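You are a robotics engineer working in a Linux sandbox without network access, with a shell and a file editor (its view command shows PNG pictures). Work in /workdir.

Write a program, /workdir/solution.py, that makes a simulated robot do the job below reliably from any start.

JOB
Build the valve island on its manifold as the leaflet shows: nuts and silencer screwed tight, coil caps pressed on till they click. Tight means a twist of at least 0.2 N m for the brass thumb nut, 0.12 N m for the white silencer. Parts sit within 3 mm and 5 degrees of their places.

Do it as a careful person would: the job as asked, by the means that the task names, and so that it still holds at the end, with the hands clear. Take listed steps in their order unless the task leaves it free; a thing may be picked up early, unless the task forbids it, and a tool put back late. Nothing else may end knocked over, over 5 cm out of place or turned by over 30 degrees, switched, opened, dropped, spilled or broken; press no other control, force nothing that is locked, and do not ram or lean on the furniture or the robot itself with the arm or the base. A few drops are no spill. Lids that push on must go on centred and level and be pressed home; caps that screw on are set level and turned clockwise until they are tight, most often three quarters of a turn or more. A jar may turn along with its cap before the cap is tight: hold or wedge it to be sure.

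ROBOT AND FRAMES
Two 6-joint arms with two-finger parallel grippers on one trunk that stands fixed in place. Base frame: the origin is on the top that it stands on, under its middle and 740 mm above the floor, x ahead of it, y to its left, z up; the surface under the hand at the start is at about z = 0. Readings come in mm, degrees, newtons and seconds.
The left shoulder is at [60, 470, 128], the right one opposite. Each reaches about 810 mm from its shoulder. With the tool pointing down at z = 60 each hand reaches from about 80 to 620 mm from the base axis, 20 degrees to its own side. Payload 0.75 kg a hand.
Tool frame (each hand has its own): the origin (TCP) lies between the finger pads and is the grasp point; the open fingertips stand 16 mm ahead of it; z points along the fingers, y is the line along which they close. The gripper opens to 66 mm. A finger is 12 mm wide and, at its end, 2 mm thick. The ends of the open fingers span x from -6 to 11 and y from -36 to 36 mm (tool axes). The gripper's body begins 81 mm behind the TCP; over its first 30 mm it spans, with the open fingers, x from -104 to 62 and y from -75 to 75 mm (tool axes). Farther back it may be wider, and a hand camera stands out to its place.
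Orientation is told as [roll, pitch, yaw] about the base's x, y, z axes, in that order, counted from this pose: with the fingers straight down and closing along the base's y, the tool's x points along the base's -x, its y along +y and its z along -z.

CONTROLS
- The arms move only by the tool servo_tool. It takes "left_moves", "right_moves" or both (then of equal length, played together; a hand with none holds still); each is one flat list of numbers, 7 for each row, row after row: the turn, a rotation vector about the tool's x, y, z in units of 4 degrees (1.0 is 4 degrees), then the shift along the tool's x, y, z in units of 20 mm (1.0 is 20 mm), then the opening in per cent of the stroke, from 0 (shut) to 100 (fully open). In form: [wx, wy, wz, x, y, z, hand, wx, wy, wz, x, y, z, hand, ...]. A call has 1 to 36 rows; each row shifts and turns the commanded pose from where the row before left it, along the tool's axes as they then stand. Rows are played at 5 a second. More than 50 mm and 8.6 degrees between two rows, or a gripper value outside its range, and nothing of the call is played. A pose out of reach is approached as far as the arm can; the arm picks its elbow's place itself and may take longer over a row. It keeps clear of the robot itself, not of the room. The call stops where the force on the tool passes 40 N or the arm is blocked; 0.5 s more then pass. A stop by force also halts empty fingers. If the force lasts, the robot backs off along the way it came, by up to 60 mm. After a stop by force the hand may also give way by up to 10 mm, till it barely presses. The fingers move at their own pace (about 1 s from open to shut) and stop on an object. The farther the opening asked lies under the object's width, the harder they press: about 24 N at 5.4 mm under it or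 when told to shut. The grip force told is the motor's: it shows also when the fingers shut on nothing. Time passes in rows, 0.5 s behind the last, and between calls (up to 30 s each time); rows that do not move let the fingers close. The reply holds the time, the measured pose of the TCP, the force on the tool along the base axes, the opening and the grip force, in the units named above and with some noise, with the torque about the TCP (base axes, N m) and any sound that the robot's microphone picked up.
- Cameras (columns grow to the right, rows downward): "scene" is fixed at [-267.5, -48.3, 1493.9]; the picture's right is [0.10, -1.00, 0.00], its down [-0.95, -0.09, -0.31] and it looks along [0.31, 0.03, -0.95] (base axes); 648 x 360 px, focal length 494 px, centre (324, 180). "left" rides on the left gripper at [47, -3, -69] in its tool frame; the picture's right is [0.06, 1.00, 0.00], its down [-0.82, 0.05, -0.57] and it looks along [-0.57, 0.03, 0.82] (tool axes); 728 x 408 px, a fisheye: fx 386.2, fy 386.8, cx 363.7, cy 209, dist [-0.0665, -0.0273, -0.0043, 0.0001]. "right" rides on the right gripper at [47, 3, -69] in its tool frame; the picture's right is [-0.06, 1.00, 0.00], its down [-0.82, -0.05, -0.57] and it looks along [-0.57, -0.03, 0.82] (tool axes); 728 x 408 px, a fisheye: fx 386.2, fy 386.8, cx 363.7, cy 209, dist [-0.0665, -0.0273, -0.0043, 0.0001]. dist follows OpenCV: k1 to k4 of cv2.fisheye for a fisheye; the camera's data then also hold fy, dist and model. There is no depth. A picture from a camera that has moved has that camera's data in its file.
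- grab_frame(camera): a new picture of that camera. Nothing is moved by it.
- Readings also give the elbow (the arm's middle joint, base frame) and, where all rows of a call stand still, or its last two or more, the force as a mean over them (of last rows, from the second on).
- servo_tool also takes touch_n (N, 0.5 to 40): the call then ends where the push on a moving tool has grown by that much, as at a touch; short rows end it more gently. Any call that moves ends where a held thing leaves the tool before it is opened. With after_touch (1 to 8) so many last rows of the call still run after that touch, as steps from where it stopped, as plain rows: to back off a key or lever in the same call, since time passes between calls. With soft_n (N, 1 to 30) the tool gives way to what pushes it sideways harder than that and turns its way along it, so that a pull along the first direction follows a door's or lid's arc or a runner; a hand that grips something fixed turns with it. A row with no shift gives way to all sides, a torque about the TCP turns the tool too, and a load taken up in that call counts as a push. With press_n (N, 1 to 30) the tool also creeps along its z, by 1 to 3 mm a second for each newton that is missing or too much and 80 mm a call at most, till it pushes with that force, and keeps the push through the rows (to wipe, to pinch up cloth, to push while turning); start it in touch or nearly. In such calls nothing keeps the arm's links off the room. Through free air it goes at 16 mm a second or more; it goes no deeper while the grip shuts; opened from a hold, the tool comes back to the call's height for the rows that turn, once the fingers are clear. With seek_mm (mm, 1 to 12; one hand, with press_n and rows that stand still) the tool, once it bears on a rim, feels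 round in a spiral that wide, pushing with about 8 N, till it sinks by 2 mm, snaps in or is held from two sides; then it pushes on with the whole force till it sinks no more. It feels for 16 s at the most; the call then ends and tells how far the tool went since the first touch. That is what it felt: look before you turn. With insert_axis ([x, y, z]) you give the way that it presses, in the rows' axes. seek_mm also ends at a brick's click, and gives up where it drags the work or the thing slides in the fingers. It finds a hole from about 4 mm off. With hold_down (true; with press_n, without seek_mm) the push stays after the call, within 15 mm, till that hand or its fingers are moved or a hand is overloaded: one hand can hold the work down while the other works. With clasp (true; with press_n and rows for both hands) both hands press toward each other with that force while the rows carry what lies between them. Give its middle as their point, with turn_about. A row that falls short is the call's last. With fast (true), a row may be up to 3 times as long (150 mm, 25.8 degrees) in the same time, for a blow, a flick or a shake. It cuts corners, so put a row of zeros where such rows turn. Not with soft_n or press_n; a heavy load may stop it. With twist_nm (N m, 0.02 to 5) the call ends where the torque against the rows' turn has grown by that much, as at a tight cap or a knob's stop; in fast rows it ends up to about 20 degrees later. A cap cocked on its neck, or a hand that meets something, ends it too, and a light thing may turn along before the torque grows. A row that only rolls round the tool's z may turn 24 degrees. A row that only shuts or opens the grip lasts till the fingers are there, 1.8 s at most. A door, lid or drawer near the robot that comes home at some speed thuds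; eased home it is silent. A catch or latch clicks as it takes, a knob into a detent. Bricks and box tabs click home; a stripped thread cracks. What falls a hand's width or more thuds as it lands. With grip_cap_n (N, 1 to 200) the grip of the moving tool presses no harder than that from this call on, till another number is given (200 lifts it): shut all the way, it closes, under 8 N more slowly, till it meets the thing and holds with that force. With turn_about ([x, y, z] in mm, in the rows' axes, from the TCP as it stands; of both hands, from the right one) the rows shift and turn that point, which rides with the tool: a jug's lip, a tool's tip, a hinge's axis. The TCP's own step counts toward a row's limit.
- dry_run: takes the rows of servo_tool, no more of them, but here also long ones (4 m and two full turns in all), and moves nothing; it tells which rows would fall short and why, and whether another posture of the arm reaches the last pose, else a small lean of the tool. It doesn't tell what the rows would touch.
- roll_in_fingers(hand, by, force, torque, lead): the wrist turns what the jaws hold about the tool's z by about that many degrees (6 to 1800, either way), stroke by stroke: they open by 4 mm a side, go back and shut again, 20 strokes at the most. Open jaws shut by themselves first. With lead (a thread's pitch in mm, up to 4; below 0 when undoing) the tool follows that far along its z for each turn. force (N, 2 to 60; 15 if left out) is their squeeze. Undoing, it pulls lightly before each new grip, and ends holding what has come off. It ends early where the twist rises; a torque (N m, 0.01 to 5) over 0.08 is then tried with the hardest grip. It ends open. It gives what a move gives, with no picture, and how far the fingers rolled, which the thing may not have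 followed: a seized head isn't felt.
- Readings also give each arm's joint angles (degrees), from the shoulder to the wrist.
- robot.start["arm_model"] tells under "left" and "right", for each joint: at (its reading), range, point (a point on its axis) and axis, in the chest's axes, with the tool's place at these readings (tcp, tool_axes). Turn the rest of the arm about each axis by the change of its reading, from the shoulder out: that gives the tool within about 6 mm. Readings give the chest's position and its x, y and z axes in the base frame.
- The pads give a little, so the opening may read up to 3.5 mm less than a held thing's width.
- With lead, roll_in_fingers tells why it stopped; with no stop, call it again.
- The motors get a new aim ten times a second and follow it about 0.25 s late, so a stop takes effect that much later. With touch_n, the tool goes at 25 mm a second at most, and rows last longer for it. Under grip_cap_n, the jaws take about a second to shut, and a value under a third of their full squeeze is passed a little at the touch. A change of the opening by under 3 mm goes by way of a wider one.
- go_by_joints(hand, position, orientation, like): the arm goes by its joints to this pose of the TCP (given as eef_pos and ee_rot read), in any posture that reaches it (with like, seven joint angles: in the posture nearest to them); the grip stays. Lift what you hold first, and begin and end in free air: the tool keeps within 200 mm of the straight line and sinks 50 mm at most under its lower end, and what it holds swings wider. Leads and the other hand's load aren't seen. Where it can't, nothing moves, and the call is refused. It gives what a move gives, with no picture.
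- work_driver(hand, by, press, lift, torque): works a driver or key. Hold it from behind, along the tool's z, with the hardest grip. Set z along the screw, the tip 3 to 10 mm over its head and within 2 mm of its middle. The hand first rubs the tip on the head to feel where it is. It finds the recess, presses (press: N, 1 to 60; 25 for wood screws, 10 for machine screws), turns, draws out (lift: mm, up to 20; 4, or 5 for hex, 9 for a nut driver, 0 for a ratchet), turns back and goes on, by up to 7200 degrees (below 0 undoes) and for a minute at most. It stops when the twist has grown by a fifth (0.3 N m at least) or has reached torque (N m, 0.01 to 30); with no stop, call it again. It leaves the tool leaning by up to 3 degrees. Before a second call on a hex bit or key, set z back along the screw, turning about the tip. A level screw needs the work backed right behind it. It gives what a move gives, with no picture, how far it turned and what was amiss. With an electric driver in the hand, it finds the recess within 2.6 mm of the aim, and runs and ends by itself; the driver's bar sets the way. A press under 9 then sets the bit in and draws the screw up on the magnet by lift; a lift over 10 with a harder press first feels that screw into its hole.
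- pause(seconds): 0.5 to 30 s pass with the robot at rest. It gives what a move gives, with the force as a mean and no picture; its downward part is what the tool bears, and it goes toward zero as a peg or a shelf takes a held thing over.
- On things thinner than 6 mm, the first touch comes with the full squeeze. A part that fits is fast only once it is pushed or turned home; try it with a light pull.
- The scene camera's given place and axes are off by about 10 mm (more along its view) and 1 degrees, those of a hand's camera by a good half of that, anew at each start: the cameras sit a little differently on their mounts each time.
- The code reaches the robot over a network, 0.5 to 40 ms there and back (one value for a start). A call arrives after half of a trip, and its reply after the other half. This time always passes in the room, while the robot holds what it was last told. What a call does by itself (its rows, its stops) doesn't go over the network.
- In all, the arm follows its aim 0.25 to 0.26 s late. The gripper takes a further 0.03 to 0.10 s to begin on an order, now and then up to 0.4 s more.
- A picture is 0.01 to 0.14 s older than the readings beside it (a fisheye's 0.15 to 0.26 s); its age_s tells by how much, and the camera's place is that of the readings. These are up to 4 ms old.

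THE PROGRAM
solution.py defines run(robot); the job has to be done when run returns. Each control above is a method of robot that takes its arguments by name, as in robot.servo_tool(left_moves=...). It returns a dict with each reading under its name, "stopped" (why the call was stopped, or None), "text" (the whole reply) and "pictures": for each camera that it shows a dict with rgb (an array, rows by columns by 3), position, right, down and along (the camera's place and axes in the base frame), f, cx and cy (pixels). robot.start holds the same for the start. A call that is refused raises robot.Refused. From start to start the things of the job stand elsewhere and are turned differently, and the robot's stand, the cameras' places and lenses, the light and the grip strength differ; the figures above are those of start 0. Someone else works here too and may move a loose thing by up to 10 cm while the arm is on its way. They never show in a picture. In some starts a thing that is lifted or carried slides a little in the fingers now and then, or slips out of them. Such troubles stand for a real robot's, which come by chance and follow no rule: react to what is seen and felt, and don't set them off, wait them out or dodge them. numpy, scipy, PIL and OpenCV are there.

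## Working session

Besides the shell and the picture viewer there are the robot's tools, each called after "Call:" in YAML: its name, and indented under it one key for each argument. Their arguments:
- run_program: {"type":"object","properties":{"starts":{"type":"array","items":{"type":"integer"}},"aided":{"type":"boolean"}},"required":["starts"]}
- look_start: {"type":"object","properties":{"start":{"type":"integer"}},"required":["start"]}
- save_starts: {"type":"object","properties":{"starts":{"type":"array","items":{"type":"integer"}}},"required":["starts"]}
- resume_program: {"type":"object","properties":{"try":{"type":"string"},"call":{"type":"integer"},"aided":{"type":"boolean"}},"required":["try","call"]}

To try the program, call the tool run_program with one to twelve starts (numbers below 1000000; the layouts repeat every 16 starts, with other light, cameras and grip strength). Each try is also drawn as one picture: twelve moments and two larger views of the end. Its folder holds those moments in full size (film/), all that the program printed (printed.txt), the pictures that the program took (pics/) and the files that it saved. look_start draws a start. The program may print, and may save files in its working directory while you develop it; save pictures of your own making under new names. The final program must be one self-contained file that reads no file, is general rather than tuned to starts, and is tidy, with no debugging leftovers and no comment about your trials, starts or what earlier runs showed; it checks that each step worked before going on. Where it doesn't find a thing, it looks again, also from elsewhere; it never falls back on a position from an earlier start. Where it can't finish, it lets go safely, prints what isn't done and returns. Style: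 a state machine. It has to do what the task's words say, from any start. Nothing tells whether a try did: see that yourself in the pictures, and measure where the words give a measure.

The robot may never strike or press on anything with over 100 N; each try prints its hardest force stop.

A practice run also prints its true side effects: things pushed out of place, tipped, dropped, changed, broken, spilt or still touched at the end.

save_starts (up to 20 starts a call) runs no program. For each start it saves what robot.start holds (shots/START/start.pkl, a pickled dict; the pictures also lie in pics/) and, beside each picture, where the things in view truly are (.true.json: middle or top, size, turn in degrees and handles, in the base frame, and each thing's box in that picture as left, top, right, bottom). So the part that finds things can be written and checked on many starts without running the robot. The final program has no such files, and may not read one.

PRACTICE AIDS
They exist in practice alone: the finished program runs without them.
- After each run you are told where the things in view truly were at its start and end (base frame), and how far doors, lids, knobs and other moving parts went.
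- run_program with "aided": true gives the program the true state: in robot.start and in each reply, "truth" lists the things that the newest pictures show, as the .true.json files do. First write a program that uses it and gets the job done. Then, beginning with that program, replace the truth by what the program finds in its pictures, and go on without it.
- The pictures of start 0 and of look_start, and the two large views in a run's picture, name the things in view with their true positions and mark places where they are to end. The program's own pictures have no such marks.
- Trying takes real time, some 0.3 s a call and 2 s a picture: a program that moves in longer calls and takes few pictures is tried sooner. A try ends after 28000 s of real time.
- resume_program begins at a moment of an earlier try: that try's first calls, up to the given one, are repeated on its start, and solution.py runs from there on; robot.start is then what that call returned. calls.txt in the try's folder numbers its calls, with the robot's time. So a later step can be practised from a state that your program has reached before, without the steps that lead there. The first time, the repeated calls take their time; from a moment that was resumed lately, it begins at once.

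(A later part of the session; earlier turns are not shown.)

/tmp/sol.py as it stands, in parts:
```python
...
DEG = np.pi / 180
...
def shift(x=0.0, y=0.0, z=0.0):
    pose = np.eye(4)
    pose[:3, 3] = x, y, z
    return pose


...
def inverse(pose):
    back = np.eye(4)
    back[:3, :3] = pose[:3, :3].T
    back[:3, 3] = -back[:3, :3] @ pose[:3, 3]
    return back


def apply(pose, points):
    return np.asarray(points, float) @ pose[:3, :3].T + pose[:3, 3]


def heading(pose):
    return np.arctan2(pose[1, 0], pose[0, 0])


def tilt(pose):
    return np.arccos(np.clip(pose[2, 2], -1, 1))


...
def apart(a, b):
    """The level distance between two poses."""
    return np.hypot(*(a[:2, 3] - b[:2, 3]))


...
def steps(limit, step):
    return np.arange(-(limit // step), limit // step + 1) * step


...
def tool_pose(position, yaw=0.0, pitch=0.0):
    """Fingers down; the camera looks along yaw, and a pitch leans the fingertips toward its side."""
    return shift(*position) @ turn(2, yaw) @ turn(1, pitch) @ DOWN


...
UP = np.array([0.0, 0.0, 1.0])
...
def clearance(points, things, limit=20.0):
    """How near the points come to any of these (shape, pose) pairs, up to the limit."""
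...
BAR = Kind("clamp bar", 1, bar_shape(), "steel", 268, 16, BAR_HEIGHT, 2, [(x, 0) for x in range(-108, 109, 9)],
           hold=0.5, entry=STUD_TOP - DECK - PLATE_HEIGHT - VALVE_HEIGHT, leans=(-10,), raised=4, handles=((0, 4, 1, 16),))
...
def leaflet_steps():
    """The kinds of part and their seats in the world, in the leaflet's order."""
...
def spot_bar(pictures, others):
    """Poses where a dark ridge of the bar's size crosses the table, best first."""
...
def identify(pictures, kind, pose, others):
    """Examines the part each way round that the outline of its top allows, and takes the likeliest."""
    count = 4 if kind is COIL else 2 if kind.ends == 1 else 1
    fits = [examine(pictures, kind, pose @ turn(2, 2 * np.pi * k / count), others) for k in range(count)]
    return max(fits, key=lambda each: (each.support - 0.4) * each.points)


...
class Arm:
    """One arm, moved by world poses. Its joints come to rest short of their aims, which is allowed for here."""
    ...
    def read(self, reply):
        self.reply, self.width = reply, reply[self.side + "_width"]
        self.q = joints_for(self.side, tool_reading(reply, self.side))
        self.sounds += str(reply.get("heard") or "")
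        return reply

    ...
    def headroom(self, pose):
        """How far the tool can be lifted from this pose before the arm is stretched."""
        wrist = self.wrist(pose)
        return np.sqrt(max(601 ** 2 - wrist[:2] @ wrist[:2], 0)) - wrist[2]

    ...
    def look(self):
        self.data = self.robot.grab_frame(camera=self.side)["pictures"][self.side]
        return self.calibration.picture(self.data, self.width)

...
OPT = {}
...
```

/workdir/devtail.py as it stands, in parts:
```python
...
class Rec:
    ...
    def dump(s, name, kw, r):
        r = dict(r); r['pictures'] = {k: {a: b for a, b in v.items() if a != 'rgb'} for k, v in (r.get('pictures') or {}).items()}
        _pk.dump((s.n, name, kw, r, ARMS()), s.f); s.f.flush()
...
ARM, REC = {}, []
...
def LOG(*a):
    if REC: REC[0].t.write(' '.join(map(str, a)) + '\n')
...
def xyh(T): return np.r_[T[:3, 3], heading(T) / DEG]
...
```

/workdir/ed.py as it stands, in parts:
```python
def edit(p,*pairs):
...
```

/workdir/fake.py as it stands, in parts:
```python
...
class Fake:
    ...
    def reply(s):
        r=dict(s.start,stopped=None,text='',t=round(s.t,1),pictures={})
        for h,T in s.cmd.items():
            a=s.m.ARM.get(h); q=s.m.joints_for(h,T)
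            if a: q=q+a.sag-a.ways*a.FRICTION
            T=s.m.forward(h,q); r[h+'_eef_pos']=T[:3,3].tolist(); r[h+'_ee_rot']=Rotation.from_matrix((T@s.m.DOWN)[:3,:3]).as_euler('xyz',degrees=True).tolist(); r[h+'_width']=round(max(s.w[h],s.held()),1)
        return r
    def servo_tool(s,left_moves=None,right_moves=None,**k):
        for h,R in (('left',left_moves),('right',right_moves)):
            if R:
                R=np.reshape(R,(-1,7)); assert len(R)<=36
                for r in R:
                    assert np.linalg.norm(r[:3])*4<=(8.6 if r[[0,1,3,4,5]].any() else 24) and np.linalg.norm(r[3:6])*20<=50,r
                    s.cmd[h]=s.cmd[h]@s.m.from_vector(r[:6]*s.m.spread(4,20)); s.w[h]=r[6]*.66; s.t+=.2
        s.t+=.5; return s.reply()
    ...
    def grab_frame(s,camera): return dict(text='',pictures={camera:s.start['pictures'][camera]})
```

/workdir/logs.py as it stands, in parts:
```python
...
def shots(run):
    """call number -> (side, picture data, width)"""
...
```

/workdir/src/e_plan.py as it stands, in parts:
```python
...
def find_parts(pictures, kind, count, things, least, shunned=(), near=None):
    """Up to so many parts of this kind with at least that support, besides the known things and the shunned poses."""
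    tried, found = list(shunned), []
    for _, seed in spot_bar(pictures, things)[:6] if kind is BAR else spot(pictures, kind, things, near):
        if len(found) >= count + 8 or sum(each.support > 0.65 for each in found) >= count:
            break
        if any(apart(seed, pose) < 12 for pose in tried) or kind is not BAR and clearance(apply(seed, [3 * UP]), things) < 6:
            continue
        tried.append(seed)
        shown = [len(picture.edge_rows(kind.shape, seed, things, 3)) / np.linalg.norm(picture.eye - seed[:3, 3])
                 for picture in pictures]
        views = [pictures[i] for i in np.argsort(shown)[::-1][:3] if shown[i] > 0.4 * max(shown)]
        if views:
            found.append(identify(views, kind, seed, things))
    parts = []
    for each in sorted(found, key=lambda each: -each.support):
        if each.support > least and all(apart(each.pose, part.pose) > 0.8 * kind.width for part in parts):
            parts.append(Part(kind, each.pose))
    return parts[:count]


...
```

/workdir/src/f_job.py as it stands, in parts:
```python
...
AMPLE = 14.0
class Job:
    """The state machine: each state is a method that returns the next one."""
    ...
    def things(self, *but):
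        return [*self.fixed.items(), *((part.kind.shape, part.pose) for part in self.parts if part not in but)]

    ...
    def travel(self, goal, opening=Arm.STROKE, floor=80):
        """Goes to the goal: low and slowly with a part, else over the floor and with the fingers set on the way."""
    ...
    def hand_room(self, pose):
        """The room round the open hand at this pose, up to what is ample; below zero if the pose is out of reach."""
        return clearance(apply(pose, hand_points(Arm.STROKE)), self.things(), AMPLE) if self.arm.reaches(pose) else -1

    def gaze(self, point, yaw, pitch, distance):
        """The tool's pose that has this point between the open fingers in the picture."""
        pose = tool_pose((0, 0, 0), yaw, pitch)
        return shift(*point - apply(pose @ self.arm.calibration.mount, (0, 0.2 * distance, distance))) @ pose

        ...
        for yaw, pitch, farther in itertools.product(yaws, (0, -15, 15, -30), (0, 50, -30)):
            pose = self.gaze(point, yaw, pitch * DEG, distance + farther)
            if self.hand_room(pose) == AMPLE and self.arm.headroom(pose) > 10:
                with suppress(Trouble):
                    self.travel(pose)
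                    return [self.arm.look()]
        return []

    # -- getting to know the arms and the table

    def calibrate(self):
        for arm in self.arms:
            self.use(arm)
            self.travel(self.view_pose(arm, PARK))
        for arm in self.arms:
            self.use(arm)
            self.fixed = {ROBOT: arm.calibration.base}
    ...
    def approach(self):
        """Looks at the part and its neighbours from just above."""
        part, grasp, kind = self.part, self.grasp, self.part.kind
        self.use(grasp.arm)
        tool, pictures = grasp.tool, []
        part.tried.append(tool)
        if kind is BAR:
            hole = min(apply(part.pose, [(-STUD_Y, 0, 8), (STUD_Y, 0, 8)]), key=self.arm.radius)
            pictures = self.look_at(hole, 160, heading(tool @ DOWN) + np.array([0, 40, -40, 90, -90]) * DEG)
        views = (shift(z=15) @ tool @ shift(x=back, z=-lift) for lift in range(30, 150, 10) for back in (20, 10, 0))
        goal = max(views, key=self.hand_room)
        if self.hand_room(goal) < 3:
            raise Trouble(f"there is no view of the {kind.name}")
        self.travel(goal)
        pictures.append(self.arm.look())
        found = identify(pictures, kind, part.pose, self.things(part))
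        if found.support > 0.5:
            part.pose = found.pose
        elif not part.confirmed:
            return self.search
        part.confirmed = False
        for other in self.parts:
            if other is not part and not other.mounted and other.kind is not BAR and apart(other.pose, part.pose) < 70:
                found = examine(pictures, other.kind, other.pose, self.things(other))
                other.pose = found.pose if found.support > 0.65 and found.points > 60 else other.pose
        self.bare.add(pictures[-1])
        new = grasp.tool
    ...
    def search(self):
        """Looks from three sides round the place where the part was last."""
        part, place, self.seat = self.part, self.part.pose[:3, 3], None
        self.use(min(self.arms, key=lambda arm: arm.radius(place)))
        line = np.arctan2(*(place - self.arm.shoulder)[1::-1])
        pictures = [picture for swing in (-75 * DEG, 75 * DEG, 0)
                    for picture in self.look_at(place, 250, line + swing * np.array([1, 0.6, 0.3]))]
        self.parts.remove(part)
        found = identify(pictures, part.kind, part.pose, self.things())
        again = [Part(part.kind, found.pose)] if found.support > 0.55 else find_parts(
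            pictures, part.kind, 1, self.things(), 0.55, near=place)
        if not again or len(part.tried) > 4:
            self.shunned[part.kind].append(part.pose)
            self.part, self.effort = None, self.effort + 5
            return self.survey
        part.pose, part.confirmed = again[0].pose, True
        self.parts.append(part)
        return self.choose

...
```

```bash
cd /workdir && python3 - <<'E'
from ed import edit
edit('e_plan.py',
('spot_bar(pictures, things)[:6] if','spot_bar(pictures, things) if'),
('''        if any(apart(seed, pose) < 12 for pose in tried) or kind is not BAR and clearance(apply(seed, [3 * UP]), things) < 6:
''','''        if (any(apart(seed, pose) < max(12, 0.15 * kind.length) for pose in tried)
                or kind is not BAR and clearance(apply(seed, [3 * UP]), things) < 6):
'''))
edit('f_job.py',
(('    def gaze(self','    # -- getting to know'),'''    def gaze(self, point, yaw, pitch, distance, low=0.2):
        """The tool's pose that has this point so far under the picture's middle; 0.2 is between the open fingers."""
        pose = tool_pose((0, 0, 0), yaw, pitch)
        return shift(*point - apply(pose @ self.arm.calibration.mount, (0, low * distance, distance))) @ pose

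    def look_at(self, point, distance, yaws, pitches=(0, -15, 15, -30), low=0.2):
        """A list with a picture of the point, taken along the first of these yaws that the arm can manage."""
        for yaw, pitch, farther in itertools.product(yaws, pitches, (0, 50, -30)):
            pose = self.gaze(point, yaw, pitch * DEG, distance + farther, low)
            if self.hand_room(pose) == AMPLE and self.arm.headroom(pose) > 10:
                with suppress(Trouble):
                    self.travel(pose)
                    return [self.arm.look()]
        return []

    def look_across(self, pose):
        """Pictures of the whole bar from both its sides."""
        return [picture for side in (-90, 90) for picture in self.look_at(
            pose[:3, 3], 200, heading(pose) + (side + np.array([0, 25, -25, 50, -50])) * DEG, low=-0.25)]

'''),
(('        if kind is BAR:\n            hole =','        views = (shift(z=15)'),'''        if kind is BAR and not part.confirmed:
            pictures = self.look_across(part.pose)
'''),
('''        found = identify(pictures, kind, part.pose, self.things(part))
        if found.support > 0.5:
            part.pose = found.pose
''','''        found = identify(pictures, kind, part.pose, self.things(part))
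        if found.support > 0.5:
            part.pose = part.pose if kind is BAR and part.confirmed else found.pose
'''),
(('''        pictures = [picture for swing in (-75 * DEG''','        self.parts.remove(part)'),'''        pictures = self.look_across(part.pose) if part.kind is BAR else []
        for swing, pitch, distance in ((-85, 0, 220), (85, 0, 220), (40, 25, 290), (-30, 25, 290)):
            pictures += self.look_at(place, distance, line + swing * DEG * np.array([1, 0.6, 0.3]), pitch + np.array([0, -15, 15, -30]), 0)
'''),
)
E
cat > x_drop.py <<'E'
# dev: injected drops. DROPS = {start: {step index: [seconds after the grip, ...]}}
DROPS = eval(OPT.get('drops', '{}')).get(int(_os.getcwd().split('start')[-1]), {})
JOB = []; DUE = [None]; HELD = [False]
_ji = Job.__init__
def _j(s, robot): _ji(s, robot); JOB[:] = [s]
Job.__init__ = _j
ALL = leaflet_steps()
def step_index(job): return next(i for i, (k, T) in enumerate(ALL) if job.steps and k is job.steps[0][0] and np.abs(T - job.steps[0][1])[:2, 3].max() < 1)
_sv = Arm.servo
def _servo(a, moves, **o):
    job = JOB[0]; held = job.grip is not None and a.opening == 0 and not job.grasp.drags
    if held and not HELD[0] and job.steps:
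        L = DROPS.get(step_index(job), [])
        DUE[0] = L.pop(0) if L and tilt(job.part.pose) < .1 and (L[0] not in ('hover', 'low', 'near') or job.spot is None) else None
        if isinstance(DUE[0], (int, float)): DUE[0] += a.reply['t']
    HELD[0] = held; due = DUE[0]; k = None
    if held and due is not None and 'press_n' not in o:
        top = job.steps[0][1]; over = job.seat is not None and apart(a.pose, job.seat @ job.grip) < 10
        if due == 'hover': k = 1 if over else None
        elif due == 'low': k = len(moves) - 2 if over else None
        elif due == 'near': k = max(0, len(moves) - 6) if job.seat is not None else None
        elif a.reply['t'] + .2 * len(moves) + .5 > due: k = int(np.clip((due - a.reply['t']) / .2, 0, len(moves) - 1))
    if k is None: return _sv(a, moves, **o)
    DUE[0] = None; z = [np.zeros(6)]; key = a.side + '_moves'; mv = list(moves) + z * 3
    rows = a.rows(mv[:k], 0)[key] + a.rows(mv[k:k + 2], a.width + 7)[key] + a.rows(mv[k + 2:k + 3] + z * 2, 0)[key]
    r = dict(a.read(a.robot.servo_tool(**{key: rows[:36 * 7]}))); LOG('DROP', due, job.part.kind.name, xyh(a.pose @ inverse(job.grip)))
    r['stopped'] = 'injected: the held thing left the tool'; job.part.injected = True; return r
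Arm.servo = _servo
if OPT.get('collect') and DROPS:
    _search = Job.search
    def search(job):
        if not getattr(job.part, 'injected', False): return _search(job)
        part = job.part; part.injected = False; shots = []; look = Arm.look; old = part.pose
        def rec(a):
            p = look(a); shots.append((a.data, p.pose, a.calibration.mount, a.width, p.grey)); return p
        Arm.look = rec
        try: nxt = _search(job)
        finally: Arm.look = look
        truth = job.robot.grab_frame(camera='scene').get('truth')
        with open(f'drop{REC[0].n:04d}.pkl', 'wb') as h:
            _pk.dump(dict(kind=part.kind.name, pose=old, shots=shots, truth=truth, base=job.arm.calibration.base, fixed=[(next(k for k, v in globals().items() if v is s), T) for s, T in job.fixed.items()],
                          parts=[(p.kind.name, p.pose, p.mounted) for p in job.parts if p is not part]), h)
        job.effort = 0
        if part in job.parts and DROPS.get(step_index(job)) and part.pose[2, 3] < 20 and not hasattr(part, 'again2'):
            part.again2 = 1; return job.choose
        if part in job.parts: job.parts.remove(part)
        job.steps.pop(0); job.part = None; part.kind.count -= 1
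        return job.choose
    Job.search = search
E
ONLY="[8]" timeout 550 python3 t20.py 4 9 11 0 3 1; grep -E "^==" /tmp/f9/trace.txt /tmp/f4/trace.txt /tmp/f11/trace.txt | cut -c1-150
```

```text
4 20 rM sim 87 cpu 4
9 20 DSM sim 109 cpu 5
11 20 M sim 50 cpu 2
0 20 M sim 54 cpu 2
3 19 M sim 54 cpu 2
1 20 rM sim 93 cpu 5
/tmp/f9/trace.txt:== choose @6 real 5 cpu 15 clamp bar[-22.   0.] part 
/tmp/f9/trace.txt:== approach @6 real 7 cpu 17 clamp bar[-22.   0.] part [-71.65 -78.9    1.38  97.27]
/tmp/f9/trace.txt:== pick @12 real 8 cpu 18 clamp bar[-22.   0.] part [-71.65 -78.9    1.38  97.27]
/tmp/f9/trace.txt:== drag @17 real 8 cpu 18 clamp bar[-22.   0.] part [-71.65 -78.9    1.38  97.27]
/tmp/f9/trace.txt:== search @23 real 8 cpu 18 clamp bar[-22.   0.] part [-85.61 -79.97   1.37  91.28]
/tmp/f9/trace.txt:== choose @35 real 9 cpu 19 clamp bar[-22.   0.] part [-85.61 -79.97   1.37  91.28]
/tmp/f9/trace.txt:== approach @35 real 9 cpu 19 clamp bar[-22.   0.] part [-85.61 -79.97   1.37  91.28]
/tmp/f9/trace.txt:== pick @39 real 9 cpu 20 clamp bar[-22.   0.] part [-85.61 -79.97   1.37  91.28]
/tmp/f9/trace.txt:== mount @45 real 10 cpu 20 clamp bar[-22.   0.] part [-85.61 -79.97   1.37  91.28]
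/tmp/f9/trace.txt:== check @54 real 10 cpu 20 clamp bar[-22.   0.] part [-22.   0.  57.  90.]
/tmp/f9/trace.txt:== choose @54 real 10 cpu 20  part 
/tmp/f9/trace.txt:== finish @54 real 10 cpu 20  part 
/tmp/f4/trace.txt:== choose @6 real 5 cpu 6 clamp bar[-22.   0.] part 
/tmp/f4/trace.txt:== approach @6 real 6 cpu 7 clamp bar[-22.   0.] part [-91.67 -22.75   5.35  83.57]
/tmp/f4/trace.txt:== pick @14 real 7 cpu 8 clamp bar[-22.   0.] part [-91.67 -22.75   5.35  83.57]
/tmp/f4/trace.txt:== put_down @20 real 7 cpu 8 clamp bar[-22.   0.] part [-91.67 -22.75   5.35  83.57]
/tmp/f4/trace.txt:== choose @25 real 7 cpu 8 clamp bar[-22.   0.] part [-125.   -0.    8.   90.]
/tmp/f4/trace.txt:== approach @25 real 8 cpu 9 clamp bar[-22.   0.] part [-125.   -0.    8.   90.]
/tmp/f4/trace.txt:== pick @31 real 8 cpu 9 clamp bar[-22.   0.] part [-125.   -0.    8.   90.]
/tmp/f4/trace.txt:== mount @37 real 9 cpu 10 clamp bar[-22.   0.] part [-125.   -0.    8.   90.]
/tmp/f4/trace.txt:== check @46 real 9 cpu 10 clamp bar[-22.   0.] part [-22.  -0.  57.  90.]
/tmp/f4/trace.txt:== choose @46 real 9 cpu 10  part 
/tmp/f4/trace.txt:== finish @46 real 9 cpu 10  part 
/tmp/f11/trace.txt:== choose @6 real 5 cpu 25 clamp bar[-22.   0.] part 
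/tmp/f11/trace.txt:== approach @6 real 5 cpu 26 clamp bar[-22.   0.] part [-88.6  -74.49   2.88 107.65]
/tmp/f11/trace.txt:== pick @12 real 6 cpu 26 clamp bar[-22.   0.] part [-88.6  -74.49   2.88 107.65]
/tmp/f11/trace.txt:== mount @18 real 6 cpu 26 clamp bar[-22.   0.] part [-88.6  -74.49   2.88 107.65]
/tmp/f11/trace.txt:== check @27 real 7 cpu 27 clamp bar[-22.   0.] part [-21.91  -0.08  56.99  90.01]
/tmp/f11/trace.txt:== choose @27 real 7 cpu 27  part 
/tmp/f11/trace.txt:== finish @27 real 7 cpu 27  part 
```

```bash
cd /workdir && ls && wc -l src/*.py && cat build.py && cat devtail.py
```

```text
__pycache__
build.py
cam0.py
collect6.py
dev.py
devtail.py
ed.py
exp1.py
fake.py
fit0.py
lib0.py
logs.py
off.py
old
pics
runs
shots
show.py
solution.py
src
src_014
src_017
src_020
src_021
st.py
start0
t1.py
t10.py
t11.py
t12.py
t13.py
t14.py
t15.py
t16.py
t17.py
t18.py
t19.py
t2.py
t20.py
t21.py
t22.py
t23.py
t24.py
t25.py
t26.py
t27.py
t28.py
t3.py
t4.py
t5.py
t6.py
t7.py
t8.py
t9.py
tq.sh
tr.sh
up.py
v
x_drop.py
x_dry.py
x_mix.py
  153 src/a_geometry.py
  350 src/b_shapes.py
  361 src/c_vision.py
  193 src/d_arm.py
  289 src/e_plan.py
  544 src/f_job.py
 1890 total
"""python3 build.py final | python3 build.py [key=value ...]  (keys: stop, run+call [resume], at, pre, extra)"""
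import glob,re,sys
def source():
    out=''
    for f in sorted(glob.glob('/workdir/src/?_*.py')):
        s=open(f).read(); out+=re.sub(r'^from [a-z]_\w+ import \*\n','',s)
    return out
if __name__=='__main__':
    out=source()
    if sys.argv[1:]!=['final']:
        o=dict(a.split('=',1) for a in sys.argv[1:])
        if 'call' in o: o['call']=int(o['call']); o['state']=f"/workdir/runs/{o['run']}/st/{o['call']:04d}.pkl"; open(o['state'])
        out+=f"\n\nOPT = {o!r}\n"+open('/workdir/devtail.py').read()
        if 'extra' in o: out+='\n'+open(o['extra']).read()
    open('/workdir/solution.py','w').write(out); compile(out,'s','exec'); print(out.count('\n'),'lines')


# ================= DEV =================
import pickle as _pk, os as _os, json as _js, time as _tm, sys as _sys, traceback as _tb
np.set_printoptions(precision=2, suppress=True, linewidth=200)
class Rec:
    def __init__(s, robot, n=0):
        s.r, s.n, s.start, s.Refused = robot, n, robot.start, robot.Refused
        s.f = open('log.pks', 'wb'); s.t = open('trace.txt', 'w', buffering=1); s.t0 = _tm.time(); s.dump('start', {}, robot.start)
    def dump(s, name, kw, r):
        r = dict(r); r['pictures'] = {k: {a: b for a, b in v.items() if a != 'rgb'} for k, v in (r.get('pictures') or {}).items()}
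        _pk.dump((s.n, name, kw, r, ARMS()), s.f); s.f.flush()
    def __getattr__(s, name):
        if name.startswith('__'): raise AttributeError(name)
        def call(**kw):
            t = _tm.time()
            try: r = getattr(s.r, name)(**kw)
            except s.Refused as e:
                s.n += 1; s.dump(name, kw, {'refused': str(e)}); LOG('REFUSED', name, e); raise
            s.n += 1; s.dump(name, kw, r)
            h = kw.get('hand') or kw.get('camera') or ('left' if 'left_moves' in kw else 'right')
            o = {k: (len(v) // 7 if k.endswith('moves') else v) for k, v in kw.items() if k not in ('hand', 'camera', 'position', 'orientation', 'like', 'insert_axis')}
            a = ARM.get(h); x = ''
            if h + '_eef_pos' in r and a:
                T = a.calibration.tool(joints_for(h, tool_reading(r, h))); x = f"{T[:3, 3].round(1)} e{(T - a.meant)[:3, 3].round(1)} w{r[h + '_width']} g{r[h + '_grasp_force']} F{r[h + '_force']} T{-tool_reading(r, h)[:3, 2] @ r[h + '_ft_torque']:.2f} t{r['t']}"
            extra = [l for l in r['text'].split('\n') if l and not l.startswith(('t:', 'left_', 'right_', 'chest', 'truth', 'left joints', 'right joints'))] if name != 'grab_frame' else ''
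            s.t.write(f"  #{s.n} {name[:5]} {h[0]} {' '.join(f'{k[-7:]}={v}' for k, v in o.items())} {x} {extra or ''} [{_tm.time() - t:.1f}]\n")
            return r
        return call
ARM, REC = {}, []
def ARMS(): return {h: dict(aim=a.aim.copy(), goal=a.goal.copy(), ways=a.ways.copy(), sag=a.sag.copy(), opening=a.opening) for h, a in ARM.items() if hasattr(a, 'aim_known')}
def LOG(*a):
    if REC: REC[0].t.write(' '.join(map(str, a)) + '\n')
def dv(T):
    v = to_vector(T); v[:3] /= DEG; return v
def xyh(T): return np.r_[T[:3, 3], heading(T) / DEG]
_init = Arm.__init__
def _ai(s, robot, side): _init(s, robot, side); ARM[side] = s
Arm.__init__ = _ai
class _P(_pk.Pickler):
    def persistent_id(s, o):
        if isinstance(o, Rec): return 'robot'
        if isinstance(o, (Shape, Kind)):
            for k, v in globals().items():
                if v is o: return k
                if isinstance(v, Kind) and v.shape is o: return k + '.shape'
        if isinstance(o, np.ndarray) and o.shape[:2] == (408, 728): return 'None'
        if isinstance(o, type) and globals().get(o.__name__) is o and o.__module__ == __name__: return o.__name__
class _U(_pk.Unpickler):
    def persistent_load(s, k): return REC[0] if k == 'robot' else eval(k)
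def draw(p, things=(), s=1.5, others=(), gamma=.75, text=None):
    im = cv2.resize((255 * (p.rgb / 255.) ** gamma).astype(np.uint8), None, fx=s, fy=s, interpolation=cv2.INTER_CUBIC)
    for sh, T, oth in things:
        _, uv, n, t = p.edges(sh, T, oth)
        if not len(uv): continue
        d, w = p.nearest_edges(uv, n, t, 2)
        for u, g in zip(uv, (abs(d) < 1) & (w > 0)): cv2.circle(im, tuple(np.round(((u + .5) * s - .5) * 16).astype(int).tolist()), 10, (0, 255, 0) if g else (255, 0, 0), -1, cv2.LINE_AA, 4)
    if text: cv2.putText(im, text, (5, 18), 0, .55, (255, 255, 0), 1, cv2.LINE_AA)
    return im
def nameof(sh): return next((k.name for k in KINDS if k.shape is sh), 'manifold' if sh is MANIFOLD else 'group' if isinstance(sh, Group) else 'shape')
_fit = fit; FITS = {}; QUIET = [0]
def fit(views, pose, doubt, others=(), *a, **k):
    f = _fit(views, pose, doubt, others, *a, **k); p, sh = views[0]
    if not QUIET[0] and REC:
        LOG(f"    fit {nameof(sh)} s{f.support:.2f} n{f.points} at {xyh(f.pose)} tilt {tilt(f.pose) / DEG:.1f} d {dv(inverse(pose) @ f.pose)}")
        if FITS.get('p') is not p: FITS.update(p=p, l={}, n=REC[0].n)
        key = nameof(sh), round(f.pose[0, 3] / 15), round(f.pose[1, 3] / 15)
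        if key not in FITS['l'] or FITS['l'][key][0] < f.support: FITS['l'][key] = f.support, (sh, f.pose, others)
        FITS['dirty'] = True
    return f
def flush():
    if FITS.get('dirty'):
        _os.makedirs('dbg', exist_ok=True); FITS['dirty'] = False
        cv2.imwrite(f"dbg/{FITS['n']:04d}.jpg", draw(FITS['p'], [v[1] for v in FITS['l'].values()], text=f"#{FITS['n']} " + ' '.join(f'{k[0]} {v[0]:.2f}' for k, v in FITS['l'].items()))[..., ::-1])
_look = Arm.look
def _lk(s): flush(); return _look(s)
Arm.look = _lk
_fp = find_parts
def find_parts(*a, **k):
    QUIET[0] += 1; t = _tm.process_time()
    try: r = _fp(*a, **k)
    finally: QUIET[0] -= 1
    LOG('  found', a[1].name, *[xyh(p.pose).round() for p in r], f'{_tm.process_time() - t:.1f}s'); return r
_settle = Arm.land
def _st(s, goal, *a, **k):
    r = _settle(s, goal, *a, **k); LOG('    landed', goal[:3, 3], dv(inverse(goal) @ s.pose), 'sag', s.sag / DEG); return r
Arm.land = _st
def wrap(job_class):
    def make(name, f):
        def state(job):
            flush(); _os.makedirs('st', exist_ok=True); r = REC[0]
            with open(f'st/{r.n:04d}.pkl', 'wb') as h: _P(h).dump((job, name))
            k = job.steps[0] if job.steps else None
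            LOG(f"== {name} @{r.n} real {_tm.time() - r.t0:.0f} cpu {_tm.process_time():.0f}", k[0].name + str(k[1][:2, 3]) if k else '', 'part', xyh(job.part.pose) if job.part else '')
            if OPT.get('stop') and eval(OPT['stop']): raise SystemExit
            try: return f(job)
            except Exception as e: LOG('!! ', name, repr(e)); raise
        state.__name__ = name; return state
    for name in STATES:
        if hasattr(job_class, name): setattr(job_class, name, make(name, getattr(job_class, name)))
STATES = 'calibrate survey choose approach pick drag put_down mount screw tighten press check search recover finish'.split()
wrap(Job)
_run = run
def run(robot):
    rec = Rec(robot, OPT.get('call', 0)); REC[:] = [rec]
    try:
        if OPT.get('state'):
            job, name = _U(open(OPT['state'], 'rb')).load()
            for a in job.arms:
                ARM[a.side] = a
            if OPT.get('pre'): exec(OPT['pre'], globals(), dict(job=job))
            job.run(getattr(job, OPT.get('at', name)))
        else:
            job = Job(rec); K = int(_os.getcwd().split('start')[-1])
            if OPT.get('only'): job.steps = [job.steps[i] for i in eval(OPT['only']).get(K, range(20))]
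            job.run(job.calibrate)
    except SystemExit: pass
    except Exception: LOG(_tb.format_exc()); print(_tb.format_exc()[-600:])
    flush(); print('real', round(_tm.time() - rec.t0), 'cpu', round(_tm.process_time()), 'calls', rec.n)
```

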